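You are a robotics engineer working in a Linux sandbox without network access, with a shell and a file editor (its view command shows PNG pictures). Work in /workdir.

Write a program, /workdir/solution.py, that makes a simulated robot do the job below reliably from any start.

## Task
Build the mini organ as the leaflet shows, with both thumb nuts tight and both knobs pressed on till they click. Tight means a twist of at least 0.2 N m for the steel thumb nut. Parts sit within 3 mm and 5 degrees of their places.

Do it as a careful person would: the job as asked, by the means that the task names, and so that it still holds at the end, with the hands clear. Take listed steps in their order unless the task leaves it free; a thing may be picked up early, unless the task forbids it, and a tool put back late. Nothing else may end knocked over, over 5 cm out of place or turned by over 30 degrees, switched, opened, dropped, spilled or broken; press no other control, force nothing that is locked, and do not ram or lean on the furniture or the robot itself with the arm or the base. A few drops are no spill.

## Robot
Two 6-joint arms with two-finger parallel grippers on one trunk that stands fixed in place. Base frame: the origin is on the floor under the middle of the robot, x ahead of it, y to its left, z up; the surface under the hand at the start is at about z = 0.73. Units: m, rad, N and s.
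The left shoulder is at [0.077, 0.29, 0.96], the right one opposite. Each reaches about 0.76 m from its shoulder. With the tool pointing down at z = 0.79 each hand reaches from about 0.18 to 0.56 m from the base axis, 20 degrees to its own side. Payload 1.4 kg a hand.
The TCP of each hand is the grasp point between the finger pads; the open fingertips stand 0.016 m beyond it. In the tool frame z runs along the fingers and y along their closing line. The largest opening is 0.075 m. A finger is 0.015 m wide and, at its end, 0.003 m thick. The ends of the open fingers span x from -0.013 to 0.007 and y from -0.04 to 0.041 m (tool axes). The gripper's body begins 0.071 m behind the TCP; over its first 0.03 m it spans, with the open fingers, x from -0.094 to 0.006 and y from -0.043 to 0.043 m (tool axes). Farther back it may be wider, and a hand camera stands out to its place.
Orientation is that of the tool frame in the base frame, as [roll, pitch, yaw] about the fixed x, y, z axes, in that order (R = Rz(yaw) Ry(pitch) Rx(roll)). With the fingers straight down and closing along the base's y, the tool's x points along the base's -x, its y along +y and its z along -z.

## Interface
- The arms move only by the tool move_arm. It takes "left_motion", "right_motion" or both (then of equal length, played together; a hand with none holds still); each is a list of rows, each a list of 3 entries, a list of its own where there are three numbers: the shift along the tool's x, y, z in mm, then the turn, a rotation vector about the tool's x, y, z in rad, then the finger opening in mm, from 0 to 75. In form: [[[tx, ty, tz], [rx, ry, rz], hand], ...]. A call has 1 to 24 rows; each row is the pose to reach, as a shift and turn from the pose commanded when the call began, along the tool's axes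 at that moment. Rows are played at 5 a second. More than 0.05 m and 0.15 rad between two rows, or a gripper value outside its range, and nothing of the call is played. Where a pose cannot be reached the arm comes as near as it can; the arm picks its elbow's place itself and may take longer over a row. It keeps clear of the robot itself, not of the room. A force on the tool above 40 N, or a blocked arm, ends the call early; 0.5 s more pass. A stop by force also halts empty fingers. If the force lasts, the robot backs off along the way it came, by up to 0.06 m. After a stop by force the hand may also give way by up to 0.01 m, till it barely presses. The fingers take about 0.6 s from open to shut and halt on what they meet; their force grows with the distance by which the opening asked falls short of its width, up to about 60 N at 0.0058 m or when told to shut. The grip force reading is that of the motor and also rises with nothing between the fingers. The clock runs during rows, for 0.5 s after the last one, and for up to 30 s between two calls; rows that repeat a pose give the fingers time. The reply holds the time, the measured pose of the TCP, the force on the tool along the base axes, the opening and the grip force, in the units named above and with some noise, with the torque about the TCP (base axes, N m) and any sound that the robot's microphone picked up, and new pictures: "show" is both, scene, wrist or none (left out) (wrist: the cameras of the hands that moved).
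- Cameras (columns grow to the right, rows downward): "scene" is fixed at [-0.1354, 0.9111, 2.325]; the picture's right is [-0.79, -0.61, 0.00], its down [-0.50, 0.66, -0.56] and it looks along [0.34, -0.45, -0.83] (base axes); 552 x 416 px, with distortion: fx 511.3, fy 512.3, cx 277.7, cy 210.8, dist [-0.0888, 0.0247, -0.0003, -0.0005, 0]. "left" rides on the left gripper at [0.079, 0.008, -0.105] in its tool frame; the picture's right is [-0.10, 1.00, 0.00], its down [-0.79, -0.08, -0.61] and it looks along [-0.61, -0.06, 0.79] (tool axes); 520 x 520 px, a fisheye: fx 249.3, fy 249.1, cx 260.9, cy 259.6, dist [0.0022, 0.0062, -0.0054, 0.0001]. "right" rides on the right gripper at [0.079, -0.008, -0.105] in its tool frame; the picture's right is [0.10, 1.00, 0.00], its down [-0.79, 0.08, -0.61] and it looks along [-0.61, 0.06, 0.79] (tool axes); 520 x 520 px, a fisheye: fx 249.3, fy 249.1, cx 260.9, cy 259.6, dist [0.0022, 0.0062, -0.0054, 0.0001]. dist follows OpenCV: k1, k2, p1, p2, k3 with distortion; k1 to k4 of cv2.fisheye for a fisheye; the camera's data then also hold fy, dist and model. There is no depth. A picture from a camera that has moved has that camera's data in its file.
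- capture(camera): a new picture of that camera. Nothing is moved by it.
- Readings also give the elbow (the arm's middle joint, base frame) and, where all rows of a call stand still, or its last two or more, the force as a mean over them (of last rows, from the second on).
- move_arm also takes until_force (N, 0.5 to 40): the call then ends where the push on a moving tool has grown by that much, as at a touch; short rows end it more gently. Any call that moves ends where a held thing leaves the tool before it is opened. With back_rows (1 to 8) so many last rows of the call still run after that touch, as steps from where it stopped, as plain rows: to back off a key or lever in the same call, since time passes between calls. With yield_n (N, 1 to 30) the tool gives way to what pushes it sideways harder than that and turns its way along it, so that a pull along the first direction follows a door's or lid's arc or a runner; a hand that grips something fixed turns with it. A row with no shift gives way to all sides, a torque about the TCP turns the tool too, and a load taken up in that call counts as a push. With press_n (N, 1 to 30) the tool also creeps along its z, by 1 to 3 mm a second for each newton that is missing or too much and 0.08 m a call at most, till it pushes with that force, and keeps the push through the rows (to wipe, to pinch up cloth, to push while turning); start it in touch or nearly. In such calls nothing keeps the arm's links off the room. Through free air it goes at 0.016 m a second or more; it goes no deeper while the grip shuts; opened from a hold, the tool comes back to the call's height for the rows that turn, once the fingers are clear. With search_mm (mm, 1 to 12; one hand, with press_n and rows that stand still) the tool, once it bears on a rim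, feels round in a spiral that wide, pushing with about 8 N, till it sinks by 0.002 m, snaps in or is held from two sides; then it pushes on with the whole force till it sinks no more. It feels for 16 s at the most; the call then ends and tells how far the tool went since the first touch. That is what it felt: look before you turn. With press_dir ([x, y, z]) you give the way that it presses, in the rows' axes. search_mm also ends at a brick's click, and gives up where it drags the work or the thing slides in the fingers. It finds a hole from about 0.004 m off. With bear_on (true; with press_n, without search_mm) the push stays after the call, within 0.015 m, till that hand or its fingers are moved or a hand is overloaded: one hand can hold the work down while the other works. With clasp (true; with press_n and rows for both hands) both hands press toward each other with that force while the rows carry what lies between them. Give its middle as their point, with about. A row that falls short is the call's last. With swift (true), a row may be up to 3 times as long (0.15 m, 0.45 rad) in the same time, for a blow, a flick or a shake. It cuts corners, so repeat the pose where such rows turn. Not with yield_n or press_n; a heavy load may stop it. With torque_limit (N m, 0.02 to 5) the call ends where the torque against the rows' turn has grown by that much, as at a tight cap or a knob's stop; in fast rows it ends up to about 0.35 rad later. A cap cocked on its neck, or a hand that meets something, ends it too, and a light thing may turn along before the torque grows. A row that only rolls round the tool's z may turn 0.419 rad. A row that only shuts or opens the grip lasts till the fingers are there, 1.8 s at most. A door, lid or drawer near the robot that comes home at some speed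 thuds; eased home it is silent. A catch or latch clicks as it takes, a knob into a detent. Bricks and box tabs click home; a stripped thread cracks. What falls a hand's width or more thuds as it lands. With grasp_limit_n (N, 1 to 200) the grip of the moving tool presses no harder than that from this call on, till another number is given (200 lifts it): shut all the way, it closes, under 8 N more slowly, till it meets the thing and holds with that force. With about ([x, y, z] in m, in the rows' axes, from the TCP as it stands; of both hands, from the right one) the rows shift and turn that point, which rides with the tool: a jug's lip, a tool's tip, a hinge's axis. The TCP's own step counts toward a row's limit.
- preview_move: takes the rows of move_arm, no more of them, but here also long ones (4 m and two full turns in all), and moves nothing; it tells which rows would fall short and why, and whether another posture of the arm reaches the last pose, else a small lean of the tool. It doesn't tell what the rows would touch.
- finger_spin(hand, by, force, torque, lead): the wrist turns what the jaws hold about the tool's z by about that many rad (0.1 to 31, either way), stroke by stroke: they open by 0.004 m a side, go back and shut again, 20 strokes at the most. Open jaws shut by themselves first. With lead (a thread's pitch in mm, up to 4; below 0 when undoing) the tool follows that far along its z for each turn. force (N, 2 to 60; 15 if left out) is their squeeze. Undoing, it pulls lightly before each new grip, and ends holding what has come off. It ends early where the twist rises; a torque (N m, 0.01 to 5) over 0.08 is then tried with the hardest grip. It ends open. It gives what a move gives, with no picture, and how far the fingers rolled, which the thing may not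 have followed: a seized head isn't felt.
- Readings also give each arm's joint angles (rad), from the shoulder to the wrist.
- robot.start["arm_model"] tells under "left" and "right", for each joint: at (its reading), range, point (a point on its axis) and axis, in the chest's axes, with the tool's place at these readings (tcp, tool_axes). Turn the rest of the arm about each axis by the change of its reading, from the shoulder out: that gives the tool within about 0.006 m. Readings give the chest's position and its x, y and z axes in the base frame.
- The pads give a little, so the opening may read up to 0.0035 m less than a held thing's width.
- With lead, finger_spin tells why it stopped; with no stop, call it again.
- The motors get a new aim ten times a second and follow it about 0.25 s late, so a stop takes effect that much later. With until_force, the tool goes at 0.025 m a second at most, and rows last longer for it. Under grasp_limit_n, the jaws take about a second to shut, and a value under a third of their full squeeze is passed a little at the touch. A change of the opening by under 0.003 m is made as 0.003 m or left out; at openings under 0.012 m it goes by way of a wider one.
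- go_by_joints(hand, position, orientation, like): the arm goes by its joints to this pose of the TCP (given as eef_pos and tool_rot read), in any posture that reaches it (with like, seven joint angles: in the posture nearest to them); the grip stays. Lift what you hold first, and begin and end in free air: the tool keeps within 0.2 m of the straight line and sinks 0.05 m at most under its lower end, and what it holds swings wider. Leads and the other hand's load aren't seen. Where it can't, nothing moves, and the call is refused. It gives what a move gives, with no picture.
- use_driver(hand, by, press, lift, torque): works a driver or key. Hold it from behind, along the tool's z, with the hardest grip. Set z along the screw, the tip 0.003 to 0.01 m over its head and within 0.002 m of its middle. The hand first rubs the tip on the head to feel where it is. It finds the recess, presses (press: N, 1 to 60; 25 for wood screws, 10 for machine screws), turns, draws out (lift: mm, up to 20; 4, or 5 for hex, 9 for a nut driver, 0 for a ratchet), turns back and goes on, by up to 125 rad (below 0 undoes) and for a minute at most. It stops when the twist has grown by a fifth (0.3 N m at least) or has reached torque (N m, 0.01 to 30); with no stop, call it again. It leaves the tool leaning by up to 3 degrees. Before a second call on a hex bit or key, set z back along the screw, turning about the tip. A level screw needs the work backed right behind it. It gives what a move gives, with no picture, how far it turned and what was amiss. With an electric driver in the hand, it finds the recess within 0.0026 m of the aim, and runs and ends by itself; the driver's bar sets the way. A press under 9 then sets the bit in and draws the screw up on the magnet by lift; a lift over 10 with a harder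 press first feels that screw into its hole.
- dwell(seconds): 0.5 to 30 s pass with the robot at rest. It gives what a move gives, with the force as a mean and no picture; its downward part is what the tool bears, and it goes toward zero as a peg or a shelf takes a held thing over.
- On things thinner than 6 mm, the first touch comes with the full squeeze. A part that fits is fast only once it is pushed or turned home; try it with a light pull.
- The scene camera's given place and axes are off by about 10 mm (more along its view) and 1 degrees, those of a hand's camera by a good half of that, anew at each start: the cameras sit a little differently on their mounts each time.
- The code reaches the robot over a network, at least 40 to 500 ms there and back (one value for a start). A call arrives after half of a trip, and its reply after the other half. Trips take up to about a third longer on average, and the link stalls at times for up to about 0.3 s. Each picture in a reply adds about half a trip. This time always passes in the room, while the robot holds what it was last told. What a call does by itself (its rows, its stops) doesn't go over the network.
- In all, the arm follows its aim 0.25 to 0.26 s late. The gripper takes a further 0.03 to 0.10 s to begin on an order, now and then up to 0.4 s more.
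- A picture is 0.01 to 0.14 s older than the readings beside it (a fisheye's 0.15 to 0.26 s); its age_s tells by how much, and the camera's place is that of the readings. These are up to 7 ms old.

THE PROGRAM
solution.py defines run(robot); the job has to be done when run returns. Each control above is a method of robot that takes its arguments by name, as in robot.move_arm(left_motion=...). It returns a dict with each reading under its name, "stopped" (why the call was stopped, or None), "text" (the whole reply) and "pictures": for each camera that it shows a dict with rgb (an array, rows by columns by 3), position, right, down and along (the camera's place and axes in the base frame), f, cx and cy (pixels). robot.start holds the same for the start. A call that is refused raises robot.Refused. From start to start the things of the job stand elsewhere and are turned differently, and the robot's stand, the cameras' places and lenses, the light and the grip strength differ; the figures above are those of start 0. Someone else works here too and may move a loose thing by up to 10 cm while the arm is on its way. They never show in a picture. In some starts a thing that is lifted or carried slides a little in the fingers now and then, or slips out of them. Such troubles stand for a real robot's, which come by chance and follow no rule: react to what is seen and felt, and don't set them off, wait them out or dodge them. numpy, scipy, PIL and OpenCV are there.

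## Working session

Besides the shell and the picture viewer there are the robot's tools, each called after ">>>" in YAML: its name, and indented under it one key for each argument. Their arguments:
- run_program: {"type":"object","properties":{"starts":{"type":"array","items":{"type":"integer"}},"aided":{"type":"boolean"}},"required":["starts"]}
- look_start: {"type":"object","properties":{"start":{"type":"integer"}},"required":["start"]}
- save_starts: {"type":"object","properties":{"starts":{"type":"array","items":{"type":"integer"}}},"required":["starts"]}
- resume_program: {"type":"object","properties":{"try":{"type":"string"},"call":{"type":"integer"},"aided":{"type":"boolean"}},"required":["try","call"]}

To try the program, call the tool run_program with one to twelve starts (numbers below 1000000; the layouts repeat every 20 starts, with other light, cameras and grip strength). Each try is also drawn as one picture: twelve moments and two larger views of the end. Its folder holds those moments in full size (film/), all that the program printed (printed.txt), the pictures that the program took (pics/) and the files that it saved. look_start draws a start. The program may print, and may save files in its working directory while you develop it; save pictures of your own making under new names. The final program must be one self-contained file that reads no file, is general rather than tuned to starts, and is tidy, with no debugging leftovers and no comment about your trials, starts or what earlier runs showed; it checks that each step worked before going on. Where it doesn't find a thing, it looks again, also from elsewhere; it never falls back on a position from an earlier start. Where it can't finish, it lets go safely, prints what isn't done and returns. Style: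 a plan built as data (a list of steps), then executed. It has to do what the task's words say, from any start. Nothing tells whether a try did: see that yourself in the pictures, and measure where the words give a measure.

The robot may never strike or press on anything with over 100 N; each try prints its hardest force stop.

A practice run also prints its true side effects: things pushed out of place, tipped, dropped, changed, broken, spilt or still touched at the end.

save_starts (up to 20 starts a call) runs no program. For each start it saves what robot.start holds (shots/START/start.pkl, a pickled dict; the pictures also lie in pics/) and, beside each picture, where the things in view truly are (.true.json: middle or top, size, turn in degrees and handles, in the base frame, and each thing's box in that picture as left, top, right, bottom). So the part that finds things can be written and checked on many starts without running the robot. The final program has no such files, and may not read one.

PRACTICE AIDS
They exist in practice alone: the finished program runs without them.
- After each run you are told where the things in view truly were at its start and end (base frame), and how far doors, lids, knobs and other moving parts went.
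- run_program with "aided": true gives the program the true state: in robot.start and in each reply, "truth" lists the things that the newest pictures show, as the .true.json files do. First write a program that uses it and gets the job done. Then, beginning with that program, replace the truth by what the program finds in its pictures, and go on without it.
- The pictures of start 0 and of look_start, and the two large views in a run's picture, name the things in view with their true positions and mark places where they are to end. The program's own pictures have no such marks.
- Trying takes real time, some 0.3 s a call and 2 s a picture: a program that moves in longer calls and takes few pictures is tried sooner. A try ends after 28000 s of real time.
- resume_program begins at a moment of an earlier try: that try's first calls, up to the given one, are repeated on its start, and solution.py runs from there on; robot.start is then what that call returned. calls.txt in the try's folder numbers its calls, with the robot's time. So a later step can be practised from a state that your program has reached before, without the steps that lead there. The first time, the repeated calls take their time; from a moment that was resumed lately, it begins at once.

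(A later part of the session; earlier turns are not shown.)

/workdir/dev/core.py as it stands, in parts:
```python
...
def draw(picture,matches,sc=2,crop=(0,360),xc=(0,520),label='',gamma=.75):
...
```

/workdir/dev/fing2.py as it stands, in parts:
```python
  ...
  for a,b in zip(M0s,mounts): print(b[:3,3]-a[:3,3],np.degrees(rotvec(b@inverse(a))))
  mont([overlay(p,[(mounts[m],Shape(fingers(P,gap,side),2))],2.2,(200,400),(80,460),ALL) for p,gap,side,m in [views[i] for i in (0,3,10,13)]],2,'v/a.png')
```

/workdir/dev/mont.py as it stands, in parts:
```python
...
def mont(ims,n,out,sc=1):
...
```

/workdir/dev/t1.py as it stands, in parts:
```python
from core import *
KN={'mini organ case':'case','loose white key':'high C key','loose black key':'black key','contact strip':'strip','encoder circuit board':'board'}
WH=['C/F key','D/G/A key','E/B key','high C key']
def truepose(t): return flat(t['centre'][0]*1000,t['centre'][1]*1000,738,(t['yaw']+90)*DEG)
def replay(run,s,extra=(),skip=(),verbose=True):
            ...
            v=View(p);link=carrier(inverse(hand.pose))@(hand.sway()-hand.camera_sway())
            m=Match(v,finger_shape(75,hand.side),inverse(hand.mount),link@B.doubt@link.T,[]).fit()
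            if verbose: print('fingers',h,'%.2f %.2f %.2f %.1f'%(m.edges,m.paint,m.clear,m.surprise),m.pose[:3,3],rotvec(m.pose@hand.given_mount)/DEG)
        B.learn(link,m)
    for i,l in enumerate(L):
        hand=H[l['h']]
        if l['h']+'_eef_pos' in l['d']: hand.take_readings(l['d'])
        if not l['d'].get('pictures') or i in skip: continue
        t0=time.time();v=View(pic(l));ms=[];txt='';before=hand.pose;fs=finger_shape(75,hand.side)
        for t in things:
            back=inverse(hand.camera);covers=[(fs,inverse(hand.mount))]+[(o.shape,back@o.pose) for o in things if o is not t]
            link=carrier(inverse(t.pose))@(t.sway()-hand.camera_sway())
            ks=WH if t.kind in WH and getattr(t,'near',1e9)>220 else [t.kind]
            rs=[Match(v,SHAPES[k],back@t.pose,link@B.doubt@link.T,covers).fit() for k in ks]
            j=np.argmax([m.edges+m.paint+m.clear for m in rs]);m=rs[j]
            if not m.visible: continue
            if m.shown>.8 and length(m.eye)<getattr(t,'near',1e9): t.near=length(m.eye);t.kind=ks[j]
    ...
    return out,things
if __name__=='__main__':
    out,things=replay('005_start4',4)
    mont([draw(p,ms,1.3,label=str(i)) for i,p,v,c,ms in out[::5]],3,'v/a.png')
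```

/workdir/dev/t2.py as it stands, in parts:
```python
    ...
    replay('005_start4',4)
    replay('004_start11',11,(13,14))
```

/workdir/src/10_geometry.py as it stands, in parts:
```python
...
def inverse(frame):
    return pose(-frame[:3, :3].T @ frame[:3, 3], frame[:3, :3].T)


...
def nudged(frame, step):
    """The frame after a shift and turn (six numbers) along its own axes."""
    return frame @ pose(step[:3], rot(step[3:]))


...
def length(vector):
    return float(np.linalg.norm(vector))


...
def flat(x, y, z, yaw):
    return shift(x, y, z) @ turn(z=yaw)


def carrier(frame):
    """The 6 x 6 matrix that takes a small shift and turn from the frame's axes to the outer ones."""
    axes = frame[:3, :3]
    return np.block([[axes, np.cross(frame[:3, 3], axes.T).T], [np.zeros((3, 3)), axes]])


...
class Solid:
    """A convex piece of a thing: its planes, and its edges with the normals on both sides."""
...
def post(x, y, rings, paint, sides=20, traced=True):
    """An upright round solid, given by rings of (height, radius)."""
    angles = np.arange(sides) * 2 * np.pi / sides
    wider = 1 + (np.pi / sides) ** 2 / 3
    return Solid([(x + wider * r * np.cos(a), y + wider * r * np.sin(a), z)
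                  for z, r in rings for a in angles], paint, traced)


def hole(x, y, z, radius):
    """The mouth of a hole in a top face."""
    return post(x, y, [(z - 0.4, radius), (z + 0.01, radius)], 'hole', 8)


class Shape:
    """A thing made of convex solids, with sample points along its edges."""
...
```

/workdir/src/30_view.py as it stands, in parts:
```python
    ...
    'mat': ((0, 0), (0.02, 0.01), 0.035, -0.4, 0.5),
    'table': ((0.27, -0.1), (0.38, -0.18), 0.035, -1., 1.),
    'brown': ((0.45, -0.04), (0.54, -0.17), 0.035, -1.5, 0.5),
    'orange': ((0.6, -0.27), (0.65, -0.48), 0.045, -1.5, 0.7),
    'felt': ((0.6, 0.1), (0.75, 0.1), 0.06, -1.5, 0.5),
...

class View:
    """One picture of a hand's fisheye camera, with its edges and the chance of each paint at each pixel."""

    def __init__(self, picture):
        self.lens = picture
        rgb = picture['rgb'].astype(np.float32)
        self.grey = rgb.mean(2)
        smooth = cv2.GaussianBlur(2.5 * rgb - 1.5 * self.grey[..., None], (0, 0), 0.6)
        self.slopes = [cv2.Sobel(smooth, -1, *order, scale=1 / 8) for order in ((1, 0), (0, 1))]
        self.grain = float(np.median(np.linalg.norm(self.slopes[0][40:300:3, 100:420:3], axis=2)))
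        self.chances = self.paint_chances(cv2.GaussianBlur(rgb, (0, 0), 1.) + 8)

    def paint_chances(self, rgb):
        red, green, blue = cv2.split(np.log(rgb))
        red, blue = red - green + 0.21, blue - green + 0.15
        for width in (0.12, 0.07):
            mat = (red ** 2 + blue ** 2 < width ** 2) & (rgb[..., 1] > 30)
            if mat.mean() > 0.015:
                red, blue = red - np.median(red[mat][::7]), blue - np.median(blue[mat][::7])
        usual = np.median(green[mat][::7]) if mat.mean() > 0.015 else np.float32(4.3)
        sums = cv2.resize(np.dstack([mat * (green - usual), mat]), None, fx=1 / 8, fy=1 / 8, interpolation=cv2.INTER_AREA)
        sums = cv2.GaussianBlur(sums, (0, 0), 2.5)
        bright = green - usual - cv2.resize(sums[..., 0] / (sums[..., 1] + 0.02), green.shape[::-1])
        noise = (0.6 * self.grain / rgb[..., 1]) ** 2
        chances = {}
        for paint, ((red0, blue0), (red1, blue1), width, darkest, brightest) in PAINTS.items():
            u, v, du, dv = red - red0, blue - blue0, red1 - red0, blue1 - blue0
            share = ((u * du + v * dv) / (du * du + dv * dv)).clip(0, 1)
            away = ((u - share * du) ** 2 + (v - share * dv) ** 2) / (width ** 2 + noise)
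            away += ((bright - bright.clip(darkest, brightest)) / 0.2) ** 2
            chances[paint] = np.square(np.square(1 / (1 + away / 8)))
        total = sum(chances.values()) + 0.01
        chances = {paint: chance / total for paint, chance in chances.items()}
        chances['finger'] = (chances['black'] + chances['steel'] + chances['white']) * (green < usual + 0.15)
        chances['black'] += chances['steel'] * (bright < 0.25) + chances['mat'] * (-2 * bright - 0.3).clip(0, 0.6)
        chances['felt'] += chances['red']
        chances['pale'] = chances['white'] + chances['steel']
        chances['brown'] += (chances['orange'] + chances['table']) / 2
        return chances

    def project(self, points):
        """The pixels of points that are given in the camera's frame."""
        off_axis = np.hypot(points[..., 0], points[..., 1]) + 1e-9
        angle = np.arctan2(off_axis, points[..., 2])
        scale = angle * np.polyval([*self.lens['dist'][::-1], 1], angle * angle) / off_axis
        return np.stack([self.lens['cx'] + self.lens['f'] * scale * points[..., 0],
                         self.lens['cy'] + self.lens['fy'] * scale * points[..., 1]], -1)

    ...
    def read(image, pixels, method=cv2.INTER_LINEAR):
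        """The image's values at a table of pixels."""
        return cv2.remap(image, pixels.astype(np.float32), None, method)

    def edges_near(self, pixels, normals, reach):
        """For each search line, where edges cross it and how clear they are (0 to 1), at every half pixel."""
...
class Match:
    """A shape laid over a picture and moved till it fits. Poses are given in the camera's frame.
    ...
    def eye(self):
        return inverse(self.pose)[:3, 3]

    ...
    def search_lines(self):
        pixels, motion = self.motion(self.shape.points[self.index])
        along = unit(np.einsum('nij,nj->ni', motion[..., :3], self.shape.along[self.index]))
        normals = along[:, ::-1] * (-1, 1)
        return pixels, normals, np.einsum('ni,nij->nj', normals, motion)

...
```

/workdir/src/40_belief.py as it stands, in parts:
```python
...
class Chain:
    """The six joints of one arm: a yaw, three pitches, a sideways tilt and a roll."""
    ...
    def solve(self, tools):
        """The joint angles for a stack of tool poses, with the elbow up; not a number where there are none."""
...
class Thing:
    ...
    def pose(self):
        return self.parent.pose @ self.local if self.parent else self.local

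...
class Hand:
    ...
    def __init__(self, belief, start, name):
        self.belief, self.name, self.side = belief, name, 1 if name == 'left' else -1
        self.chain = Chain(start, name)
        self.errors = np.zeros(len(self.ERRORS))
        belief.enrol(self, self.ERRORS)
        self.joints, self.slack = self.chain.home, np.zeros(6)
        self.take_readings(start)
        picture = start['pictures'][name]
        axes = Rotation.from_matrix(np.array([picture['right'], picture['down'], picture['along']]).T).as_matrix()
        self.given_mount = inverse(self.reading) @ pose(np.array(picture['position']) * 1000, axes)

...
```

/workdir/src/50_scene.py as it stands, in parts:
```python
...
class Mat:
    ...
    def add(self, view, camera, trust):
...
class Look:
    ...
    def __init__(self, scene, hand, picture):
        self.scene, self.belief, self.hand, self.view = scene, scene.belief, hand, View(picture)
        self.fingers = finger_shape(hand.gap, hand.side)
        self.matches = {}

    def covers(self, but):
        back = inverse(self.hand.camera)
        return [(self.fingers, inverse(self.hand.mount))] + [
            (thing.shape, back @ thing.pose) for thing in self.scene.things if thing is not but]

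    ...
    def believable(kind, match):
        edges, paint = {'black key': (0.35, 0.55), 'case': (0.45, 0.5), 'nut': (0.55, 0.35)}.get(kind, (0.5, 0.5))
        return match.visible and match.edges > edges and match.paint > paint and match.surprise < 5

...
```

```bash
cd /workdir && python - <<'E'
p='/workdir/src/30_view.py';s=open(p).read()
s=s.replace("""    'table': ((0.27, -0.1), (0.38, -0.18), 0.035, -1., 1.),
""","""    'table': ((0.27, -0.1), (0.38, -0.18), 0.035, -1., 1.),
    'seam': ((0.1, -0.03), (0.22, -0.08), 0.035, -1., 0.4),
""").replace("sum(chances.values()) + 0.01","sum(chances.values()) + 0.02")
s=s.replace("chances['pale'] = chances['white'] + chances['steel']","chances['pale'] = chances['white'] * (bright > 0.3) + chances['steel'] * (bright > -0.1)")
s=s.replace("    def __init__(self, picture):\n        self.lens = picture\n","    def __init__(self, picture, balance):\n        self.lens, self.balance = picture, balance\n")
a=s.index("        red, blue = red - green + 0.21");b=s.index("        usual = np.median")
s=s[:a]+"""        red, blue = self.balance.correct(red - green, blue - green)
        mat = (red ** 2 + blue ** 2 < 0.07 ** 2) & (rgb[..., 1] > 30)
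"""+s[b:]
s=s.replace('''class View:
''','''class Balance:
    """A camera's colour cast, as the tint of the mat in the picture that has shown most of it."""

    def __init__(self):
        self.tint, self.share = np.float32([-0.22, -0.15]), 0.01

    def correct(self, red, blue):
        tints, tint = np.c_[red[::4, ::4].ravel(), blue[::4, ::4].ravel()], self.tint
        for width in (0.12, 0.08, 0.05):
            near = np.linalg.norm(tints - tint, axis=1) < width
            tint = np.median(tints[near], axis=0) if near.any() else tint
        if near.mean() > self.share and tint[0] < -0.14:
            self.tint, self.share = tint, near.mean()
        return red - self.tint[0], blue - self.tint[1]


class View:
''')
open(p,'w').write(s)
p='/workdir/src/40_belief.py';s=open(p).read()
s=s.replace("self.chain = Chain(start, name)","self.chain, self.balance = Chain(start, name), Balance()")
open(p,'w').write(s)
p='/workdir/src/50_scene.py';s=open(p).read()
s=s.replace("View(picture)","View(picture, hand.balance)")
open(p,'w').write(s)
p='/workdir/dev/t1.py';s=open(p).read()
s=s.replace("View(p)","View(p,hand.balance)").replace("View(pic(l))","View(pic(l),hand.balance)")
open(p,'w').write(s)
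E
cat > dev/dims.py <<'E'
from t1 import *
from types import SimpleNamespace as NS
def wk(l,r):
    def f(g): return [box((-g.wl,g.whead),(-g.ww,g.ww),(0,g.wh),'white'),box((g.whead,g.wl),(-g.ww+(g.n2 if l else g.n1)*r,g.ww-(g.n2 if r else g.n1)*l),(0,g.wh),'white'),hole(g.whx,0,g.wh,g.whr)]
    return f
def bk(g):
    cap=[(x,s*y,z) for x,y,z in((g.bc0,g.bcw0,g.bh),(g.bc1,g.bcw0,g.bh),(g.bc2,g.bcw1,g.bt),(g.bc3,g.bcw1,g.bt)) for s in(1,-1)]
    return [box((-g.bl,g.bl),(-g.bw,g.bw),(0,g.bh),'black'),Solid(cap,'black'),hole(g.bhx,0,g.bh,2)]
def bd(g):
    S=[box((-g.pw,g.pw),(-g.pl,g.pl),(0,g.ph),'green'),box((-g.cx,g.cx),(-g.cy,g.cy),(g.ph,g.cz),'black')]
    for y in(g.ey,-g.ey): S+=[box((-g.ex,g.ex),(y-g.ew,y+g.ew),(g.ph,g.ez),None),post(0,y,[(g.ez,g.sr),(g.sz-2,g.sr),(g.sz,1.8)],None,12),hole(0,np.sign(y)*g.phy,g.ph,g.phr)]
    return S
def cv(g): return [box((-g.vw,g.vw),(-g.vl,g.vl),(0,g.vh),'red')]+[hole(x,s*y,g.vh,r) for x,y,r in((g.v1x,g.v1y,g.v1r),(g.v2x,g.v2y,g.v2r)) for s in(1,-1)]
MK={'C/F key':wk(0,1),'D/G/A key':wk(1,1),'E/B key':wk(1,0),'high C key':wk(0,0),'black key':bk,'board':bd,'cover':cv,'case':lambda g:SHAPES['case'].solids,
 'strip':lambda g:[box((-g.sw,g.sw),(-g.sl,g.sl),(0,g.sh),'blue')],
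 'nut':lambda g:[post(0,0,[(g.nz0,g.nr),(g.nz,g.nr)],'steel',32),hole(0,0,g.nz,g.nhr)],
 'knob':lambda g:[post(0,0,[(0,g.kr0),(g.kz,g.kr)],'white',32),post(0,0,[(g.kz-.4,g.kc),(g.kz+.01,g.kc)],'steel',20)]}
P=dict(wl=70,whead=-25,ww=11,wh=16,n1=6,n2=6,whx=58,whr=2,bl=47,bw=5.5,bh=16,bc0=-47,bc1=24,bc2=-43,bc3=24,bcw0=5.5,bcw1=4.5,bt=27,bhx=35,pw=11,pl=75,ph=1.6,cx=6,cy=12,cz=11,ey=35,ex=7.5,ew=7.5,ez=20,sr=3,sz=50,phy=66,phr=2.3,
 vw=30,vl=118,vh=10,v1x=0,v1y=106.3,v1r=3.4,v2x=10.6,v2y=35,v2r=4,sw=7,sl=92.5,sh=6.5,nz0=3,nz=14,nr=11,nhr=3,kr0=10,kr=10,kz=16,kc=7)
def deriv(kind,sh,P,k):
    S2=MK[kind](NS(**{**P,k:P[k]+.01}));D=None
    for j,(a,b) in enumerate(zip(sh.solids,S2)):
        if np.allclose(a.corners,b.corners,atol=1e-7,rtol=0): continue
        if D is None: D=np.zeros_like(sh.points)
        m=np.flatnonzero(sh.owner==j); dv=(b.corners-a.corners)/.01
        for e in a.edges:
            u=e[1]-e[0]; s=(sh.points[m]-e[0])@u/(u@u); on=np.linalg.norm(sh.points[m]-e[0]-s[:,None]*u,axis=1)<1e-6
            i0=np.argmin(np.linalg.norm(a.corners-e[0],axis=1));i1=np.argmin(np.linalg.norm(a.corners-e[1],axis=1))
            D[m[on]]=np.outer(1-s[on],dv[i0])+np.outer(s[on],dv[i1])
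    return D
class Rec(dict):
    def __getattr__(s,k): s.setdefault('_u',set()).add(k);return s[k]
def bundle(views,things,P,Rs,far=300):
    free=list(P);nv,nt=len(views),len(things);N=6*nv+6*nt+len(free)
    for R in Rs:
        dX={}
        for kind in MK:
            r=Rec(P);SHAPES[kind]=Shape(MK[kind](r),4 if kind in('case','cover') else 2);dX[kind]={k:deriv(kind,SHAPES[kind],P,k) for k in r.get('_u',())}
        H=np.diag(np.r_[np.tile([.01]*3+[10]*3,nv),np.tile([.01,.01,1e6,1e9,1e9,10],nt),[.5]*len(free)]);b=np.zeros(N);st=[]
        for vi,V in enumerate(views):
            back=inverse(V[3]);new=[]
            for old in V[4]:
                t=old.thing
                if length(old.eye)>far and t.kind!='case': continue
                m=Match(V[2],t.shape,back@t.pose,np.eye(6),old.covers[:1]+[(o.thing.shape,back@o.thing.pose) for o in V[4] if o is not old]);m.thing=t;new.append(m)
                if not m.visible: continue
                uv,n,J=m.search_lines();pl,cl=V[2].edges_near(uv,n,R);W=cl/(1+(pl/(R*.45))**2)**2;j=W.argmax(1);r=np.arange(len(j));w=W[r,j];d=pl[r,j];m.hits=(w>.3)*1.;st.append((w@d**2,w.sum()))
                ti=things.index(t);ks=list(dX[t.kind])
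                cols=np.r_[6*vi+np.arange(6),6*nv+6*ti+np.arange(6),[6*nv+6*nt+free.index(k) for k in ks]].astype(int)
                A=np.column_stack([-J@carrier(inverse(m.pose)),J]+[(J[:,:3]*dX[t.kind][k][m.index]).sum(1) for k in ks])
                H[np.ix_(cols,cols)]+=A.T*w@A;b[cols]+=A.T*w@d
            V[4]=new
        x=np.linalg.solve(H,b)
        for vi,V in enumerate(views): V[3]=nudged(V[3],x[6*vi:6*vi+6])
        for ti,t in enumerate(things): t.correct(x[6*nv+6*ti:][:6])
        for j,k in enumerate(free): P[k]+=x[6*nv+6*nt+j]
        print(R,np.sqrt(np.divide(*np.sum(st,0))).round(3),end=' ')
    sd=np.sqrt(np.diag(np.linalg.inv(H)))[-len(free):];print('\n',' '.join('%s=%.2f(%.1f)'%(k,P[k],s) for k,s in zip(free,sd)))
if __name__=='__main__':
    G=flat(438,-31,738,0)@inverse(flat(435,-16,738,1.4*DEG))
    o1,t1=replay('005_start4',4,[(k,G@flat(x,y,738,1.4*DEG)) for k,x,y in(('cover',518,-301),('nut',238,332),('knob',379,345),('knob',436,-392))],verbose=False)
    o2,t2=replay('004_start11',11,[(k,flat(x,y,738,0)) for k,x,y in(('cover',460,-162),('nut',262,536),('knob',184,489),('knob',399,-96))],skip=[2,3,4,5,6,7,8,9,10,11,13,14,47,55,62,63],verbose=False)
    views=[list(o) for o in o1+o2];bundle(views,t1+t2,P,(5,4,4,3,3,2,2))
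    print([(t.kind,t.pose[:2,3].round(1).tolist()) for t in t1[-4:]+t2[-4:]])
    mont([draw(V[1],V[4],1.7,(0,300),(70,450),label=str(V[0])) for V in views[len(o1):] if V[0] in(38,46,49,53,54,57,59,61,65)],3,'v/a.png')
E
cd dev && time python dims.py | grep -v '^left\|^right'
```

```text
Traceback (most recent call last):
  File "/workdir/dev/dims.py", line 63, in <module>
    views=[list(o) for o in o1+o2];bundle(views,t1+t2,P,(5,4,4,3,3,2,2))
                                   ~~~~~~^^^^^^^^^^^^^^^^^^^^^^^^^^^^^^^
  File "/workdir/dev/dims.py", line 50, in bundle
    A=np.column_stack([-J@carrier(inverse(m.pose)),J]+[(J[:,:3]*dX[t.kind][k][m.index]).sum(1) for k in ks])
                                                                ~~~~~~~~~~~~~^^^^^^^^^
TypeError: 'NoneType' object is not subscriptable

real	0m34.368s
user	0m31.615s
sys	0m2.704s
```

View /workdir/dev/v/a.png

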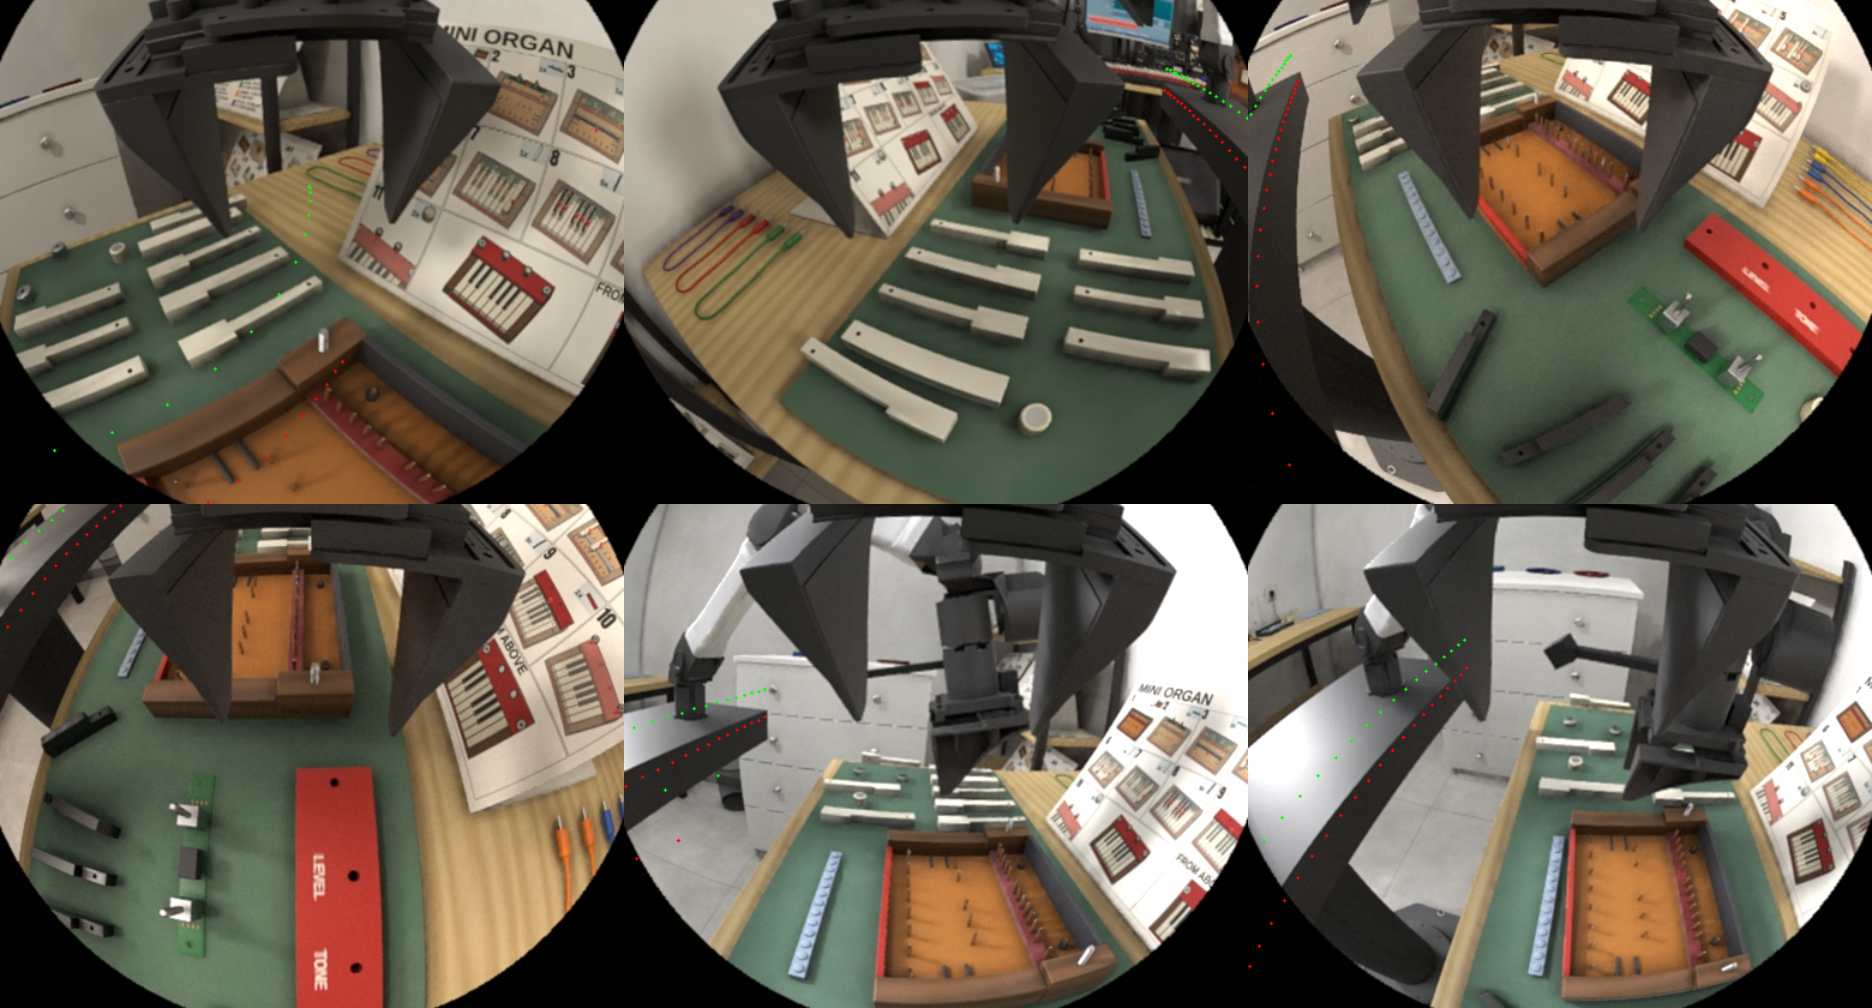

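```bash
cd /workdir/dev && sed -i 's/ks=list(dX\[t.kind\])/ks=[k for k in dX[t.kind] if dX[t.kind][k] is not None]/' dims.py && time python dims.py | grep -v '^left\|^right'
```

```text
5 0.63 4 0.46 4 0.446 3 0.374 3 0.37 2 0.293 2 0.29 
 wl=70.22(0.0) whead=-25.23(0.1) ww=11.19(0.0) wh=15.50(0.0) n1=5.74(0.0) n2=5.72(0.0) whx=58.47(0.1) whr=2.06(0.0) bl=46.61(0.1) bw=5.15(0.0) bh=15.54(0.1) bc0=-46.47(0.2) bc1=20.66(0.2) bc2=-41.23(0.1) bc3=20.61(0.1) bcw0=4.80(0.1) bcw1=4.95(0.0) bt=26.49(0.1) bhx=34.88(0.1) pw=10.95(0.0) pl=75.43(0.1) ph=0.65(0.1) cx=6.76(0.1) cy=11.92(0.1) cz=13.73(0.1) ey=35.17(0.0) ex=7.97(0.0) ew=7.97(0.0) ez=22.58(0.1) sr=2.82(0.0) sz=50.06(0.1) phy=66.29(0.2) phr=2.27(0.1) vw=29.42(0.0) vl=118.46(0.1) vh=11.59(0.1) v1x=-0.14(0.1) v1y=106.38(0.2) v1r=3.31(0.1) v2x=11.04(0.1) v2y=35.14(0.1) v2r=4.09(0.1) sw=6.87(0.0) sl=92.74(0.1) sh=5.69(0.1) nz0=3.54(0.4) nz=13.42(0.2) nr=12.26(0.1) nhr=3.11(0.1) kr0=10.69(0.1) kr=10.83(0.0) kz=15.46(0.1) kc=7.70(0.1)
[('cover', [514.5, -313.3]), ('nut', [246.6, 326.0]), ('knob', [391.2, 337.2]), ('knob', [427.6, -415.8]), ('cover', [452.8, -160.7]), ('nut', [259.6, 543.9]), ('knob', [170.9, 500.0]), ('knob', [393.0, -94.4])]
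real	0m48.613s
user	0m45.795s
sys	0m2.795s
```

View /workdir/dev/v/a.png

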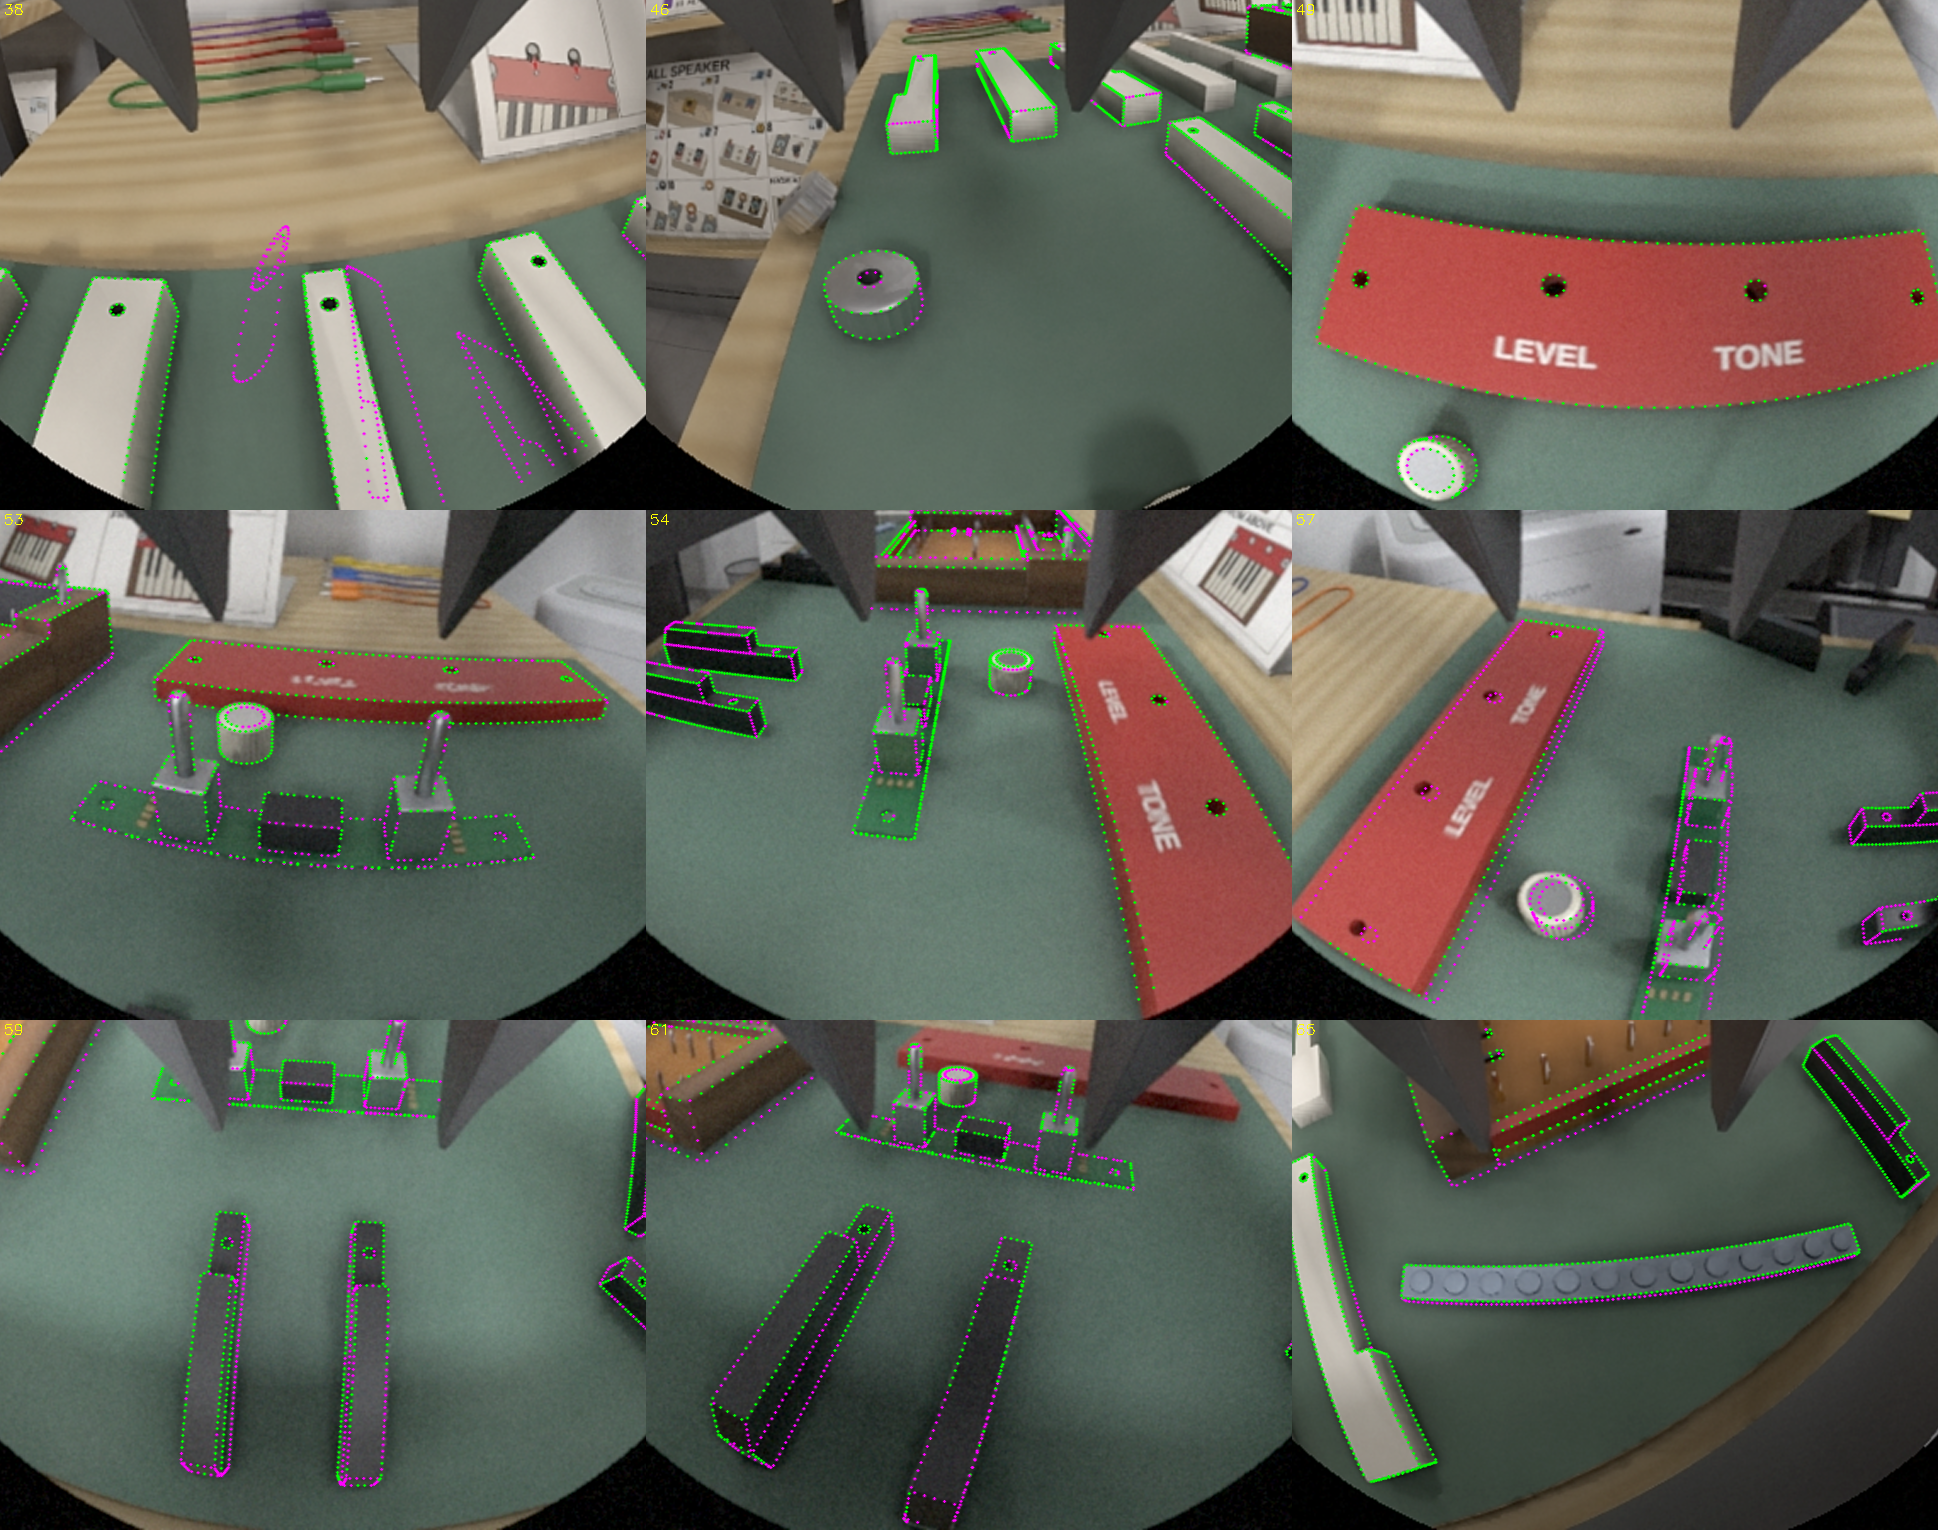

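```bash
cd /workdir/dev && python - <<'E'
p='/workdir/src/30_view.py';s=open(p).read()
s=s.replace("angle = np.arctan2(off_axis, points[..., 2])","angle = np.arctan2(off_axis, points[..., 2]).clip(0, 1.6)")
open(p,'w').write(s)
p='dims.py';s=open(p).read()
s=s.replace("'case':lambda g:SHAPES['case'].solids,","'case':lambda g:cs(g),")
s=s.replace("def deriv(","""P.update(wl=70.1,whead=-25.1,ww=11.15,wh=15.8,n1=5.7,n2=5.7,whx=58.2,bl=46.6,bw=5.2,bh=15.8,bc0=-46.5,bc1=20.6,bc2=-41.2,bc3=20.6,bcw0=5,bcw1=5,bt=26.7,ph=1.2,cx=6.8,cz=13.8,ex=8,ew=8,ez=22.8,vw=29.3,vh=11.8,v2x=11,sh=5.8,nz=13.7,nr=12.2,kr0=10.7,kr=10.8,kz=15.7,kc=7.7,
 xb=92,xf=-92,yo=117.7,yi=94.3,zr=42.7,zf=34.5,xs=31,floor=12,zb=4,rail0=37.3,rail1=51,zrail=20,lip0=-92,lip1=-86,zlip=24,back=86,zback=42.4,rib=-29,ribd=9.3,ribw=1.4,riby=70.5,zrib=15.3,sx=61.5,sy=106,str=3,stz=62,px=72.2,py=66,pr=5,pz=16,kp=11.75,p1=44,p2=-10,p3=-66,pir=1.5,pz1=40,pz2=30)
def cs(g):
    S=[]
    for s in (1,-1):
        S+=[box((g.xs,g.xb),(s*g.yi,s*g.yo),(g.zb,g.zr),'brown'),box((g.xf,g.xs),(s*g.yi,s*g.yo),(g.zb,g.zf),'brown')]
        for d in (1,-1): S+=[box((g.rib+d*g.ribd-g.ribw,g.rib+d*g.ribd+g.ribw),(s*g.riby,s*g.yi),(g.floor,g.zrib),None)]
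        S+=[post(g.sx,s*g.sy,[(g.zr,g.str),(g.stz-2,g.str),(g.stz,1.8)],None,12),post(g.px,s*g.py,[(g.floor,g.pr),(g.pz,g.pr)],None,12)]
    S+=[box((g.xf,g.xb),(-g.yi,g.yi),(g.zb,g.floor),'orange'),box((g.rail0,g.rail1),(-g.yi,g.yi),(g.floor,g.zrail),'felt'),box((g.lip0,g.lip1),(-g.yi,g.yi),(g.floor,g.zlip),'red'),box((g.back,g.xb),(-g.yi,g.yi),(g.floor,g.zback),None)]
    W=range(-7,8,2);B=(6,4,0,-2,-4)
    for x,z0,z,ks in((g.p1,g.zrail,g.pz1,[*W,*B]),(g.p2,g.floor,g.pz2,B),(g.p3,g.floor,g.pz2,W)):
        S+=[post(x,k*g.kp,[(z0-1,g.pir),(z-2,g.pir),(z,.6)],None,12) for k in ks]
    return S
FIX=dict(v1y=106,v2y=35,ey=35,phy=66,sy=106,py=66,kp=11.75,wh=16);P.update(FIX)
def deriv(""").replace("[.5]*len(free)]","[1e6 if k in FIX else .5 for k in free]]").replace("47,55,62","47,55,57,62").replace("(38,46,49,53,54,57,59,61,65)","(18,20,22,26,28,32)").replace("1.7,(0,300),(70,450)","2,(0,260),(20,500)").replace("],3,'v/a.png')","],2,'v/a.png')").replace("(5,4,4,3,3,2,2)","(4,3,3,2,2,2,1.5,1.5)")
open(p,'w').write(s)
E
time python dims.py | grep -v '^left\|^right'
```

```text
4 0.542 3 0.384 3 0.372 2 0.299 2 0.295 2 0.294 1.5 0.252 1.5 0.25 
 wl=70.33(0.1) whead=-25.37(0.1) ww=11.20(0.0) wh=16.00(0.0) n1=5.75(0.0) n2=5.72(0.0) whx=58.55(0.1) whr=2.07(0.0) bl=46.65(0.1) bw=5.18(0.0) bh=15.55(0.1) bc0=-46.56(0.2) bc1=20.68(0.2) bc2=-41.25(0.1) bc3=20.58(0.1) bcw0=4.74(0.2) bcw1=4.94(0.0) bt=26.44(0.1) bhx=34.89(0.1) pw=10.98(0.0) pl=75.42(0.1) ph=0.56(0.1) cx=6.78(0.1) cy=11.91(0.1) cz=13.76(0.1) ey=35.00(0.0) ex=7.98(0.1) ew=7.93(0.0) ez=22.63(0.1) sr=2.82(0.0) sz=50.13(0.1) phy=66.00(0.0) phr=2.31(0.1) vw=29.42(0.0) vl=118.39(0.1) vh=11.64(0.1) v1x=-0.14(0.1) v1y=106.00(0.0) v1r=3.29(0.1) v2x=11.04(0.1) v2y=35.00(0.0) v2r=4.11(0.1) sw=6.90(0.0) sl=93.05(0.1) sh=5.57(0.1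) nz0=1.09(0.5) nz=13.97(0.2) nr=12.33(0.1) nhr=3.08(0.1) kr0=10.73(0.1) kr=10.85(0.0) kz=15.42(0.1) kc=7.70(0.1) xb=92.44(0.4) xf=-92.14(0.4) yo=118.29(0.1) yi=94.93(0.0) zr=42.67(0.1) zf=34.30(0.1) xs=31.14(0.4) floor=11.95(0.1) zb=4.44(0.1) rail0=37.17(0.4) rail1=51.07(0.4) zrail=19.73(0.1) lip0=-92.51(0.4) lip1=-86.50(0.4) zlip=23.70(0.1) back=86.52(0.4) zback=42.42(0.1) rib=-29.02(0.4) ribd=9.35(0.1) ribw=1.65(0.1) riby=70.61(0.1) zrib=14.83(0.1) sx=61.53(0.4) sy=106.00(0.0) str=2.68(0.1) stz=64.13(0.1) px=72.36(0.4) py=66.00(0.0) pr=5.01(0.1) pz=14.43(0.3) kp=11.75(0.0) p1=44.25(0.4) p2=-9.96(0.4) p3=-66.39(0.4) pir=1.70(0.0) pz1=41.27(0.1) pz2=30.21(0.1)
[('cover', [515.0, -314.4]), ('nut', [249.1, 326.9]), ('knob', [394.1, 337.7]), ('knob', [428.4, -416.3]), ('cover', [449.3, -165.9]), ('nut', [268.8, 543.5]), ('knob', [176.5, 496.4]), ('knob', [390.8, -98.5])]
real	1m11.890s
user	1m8.901s
sys	0m2.962s
```

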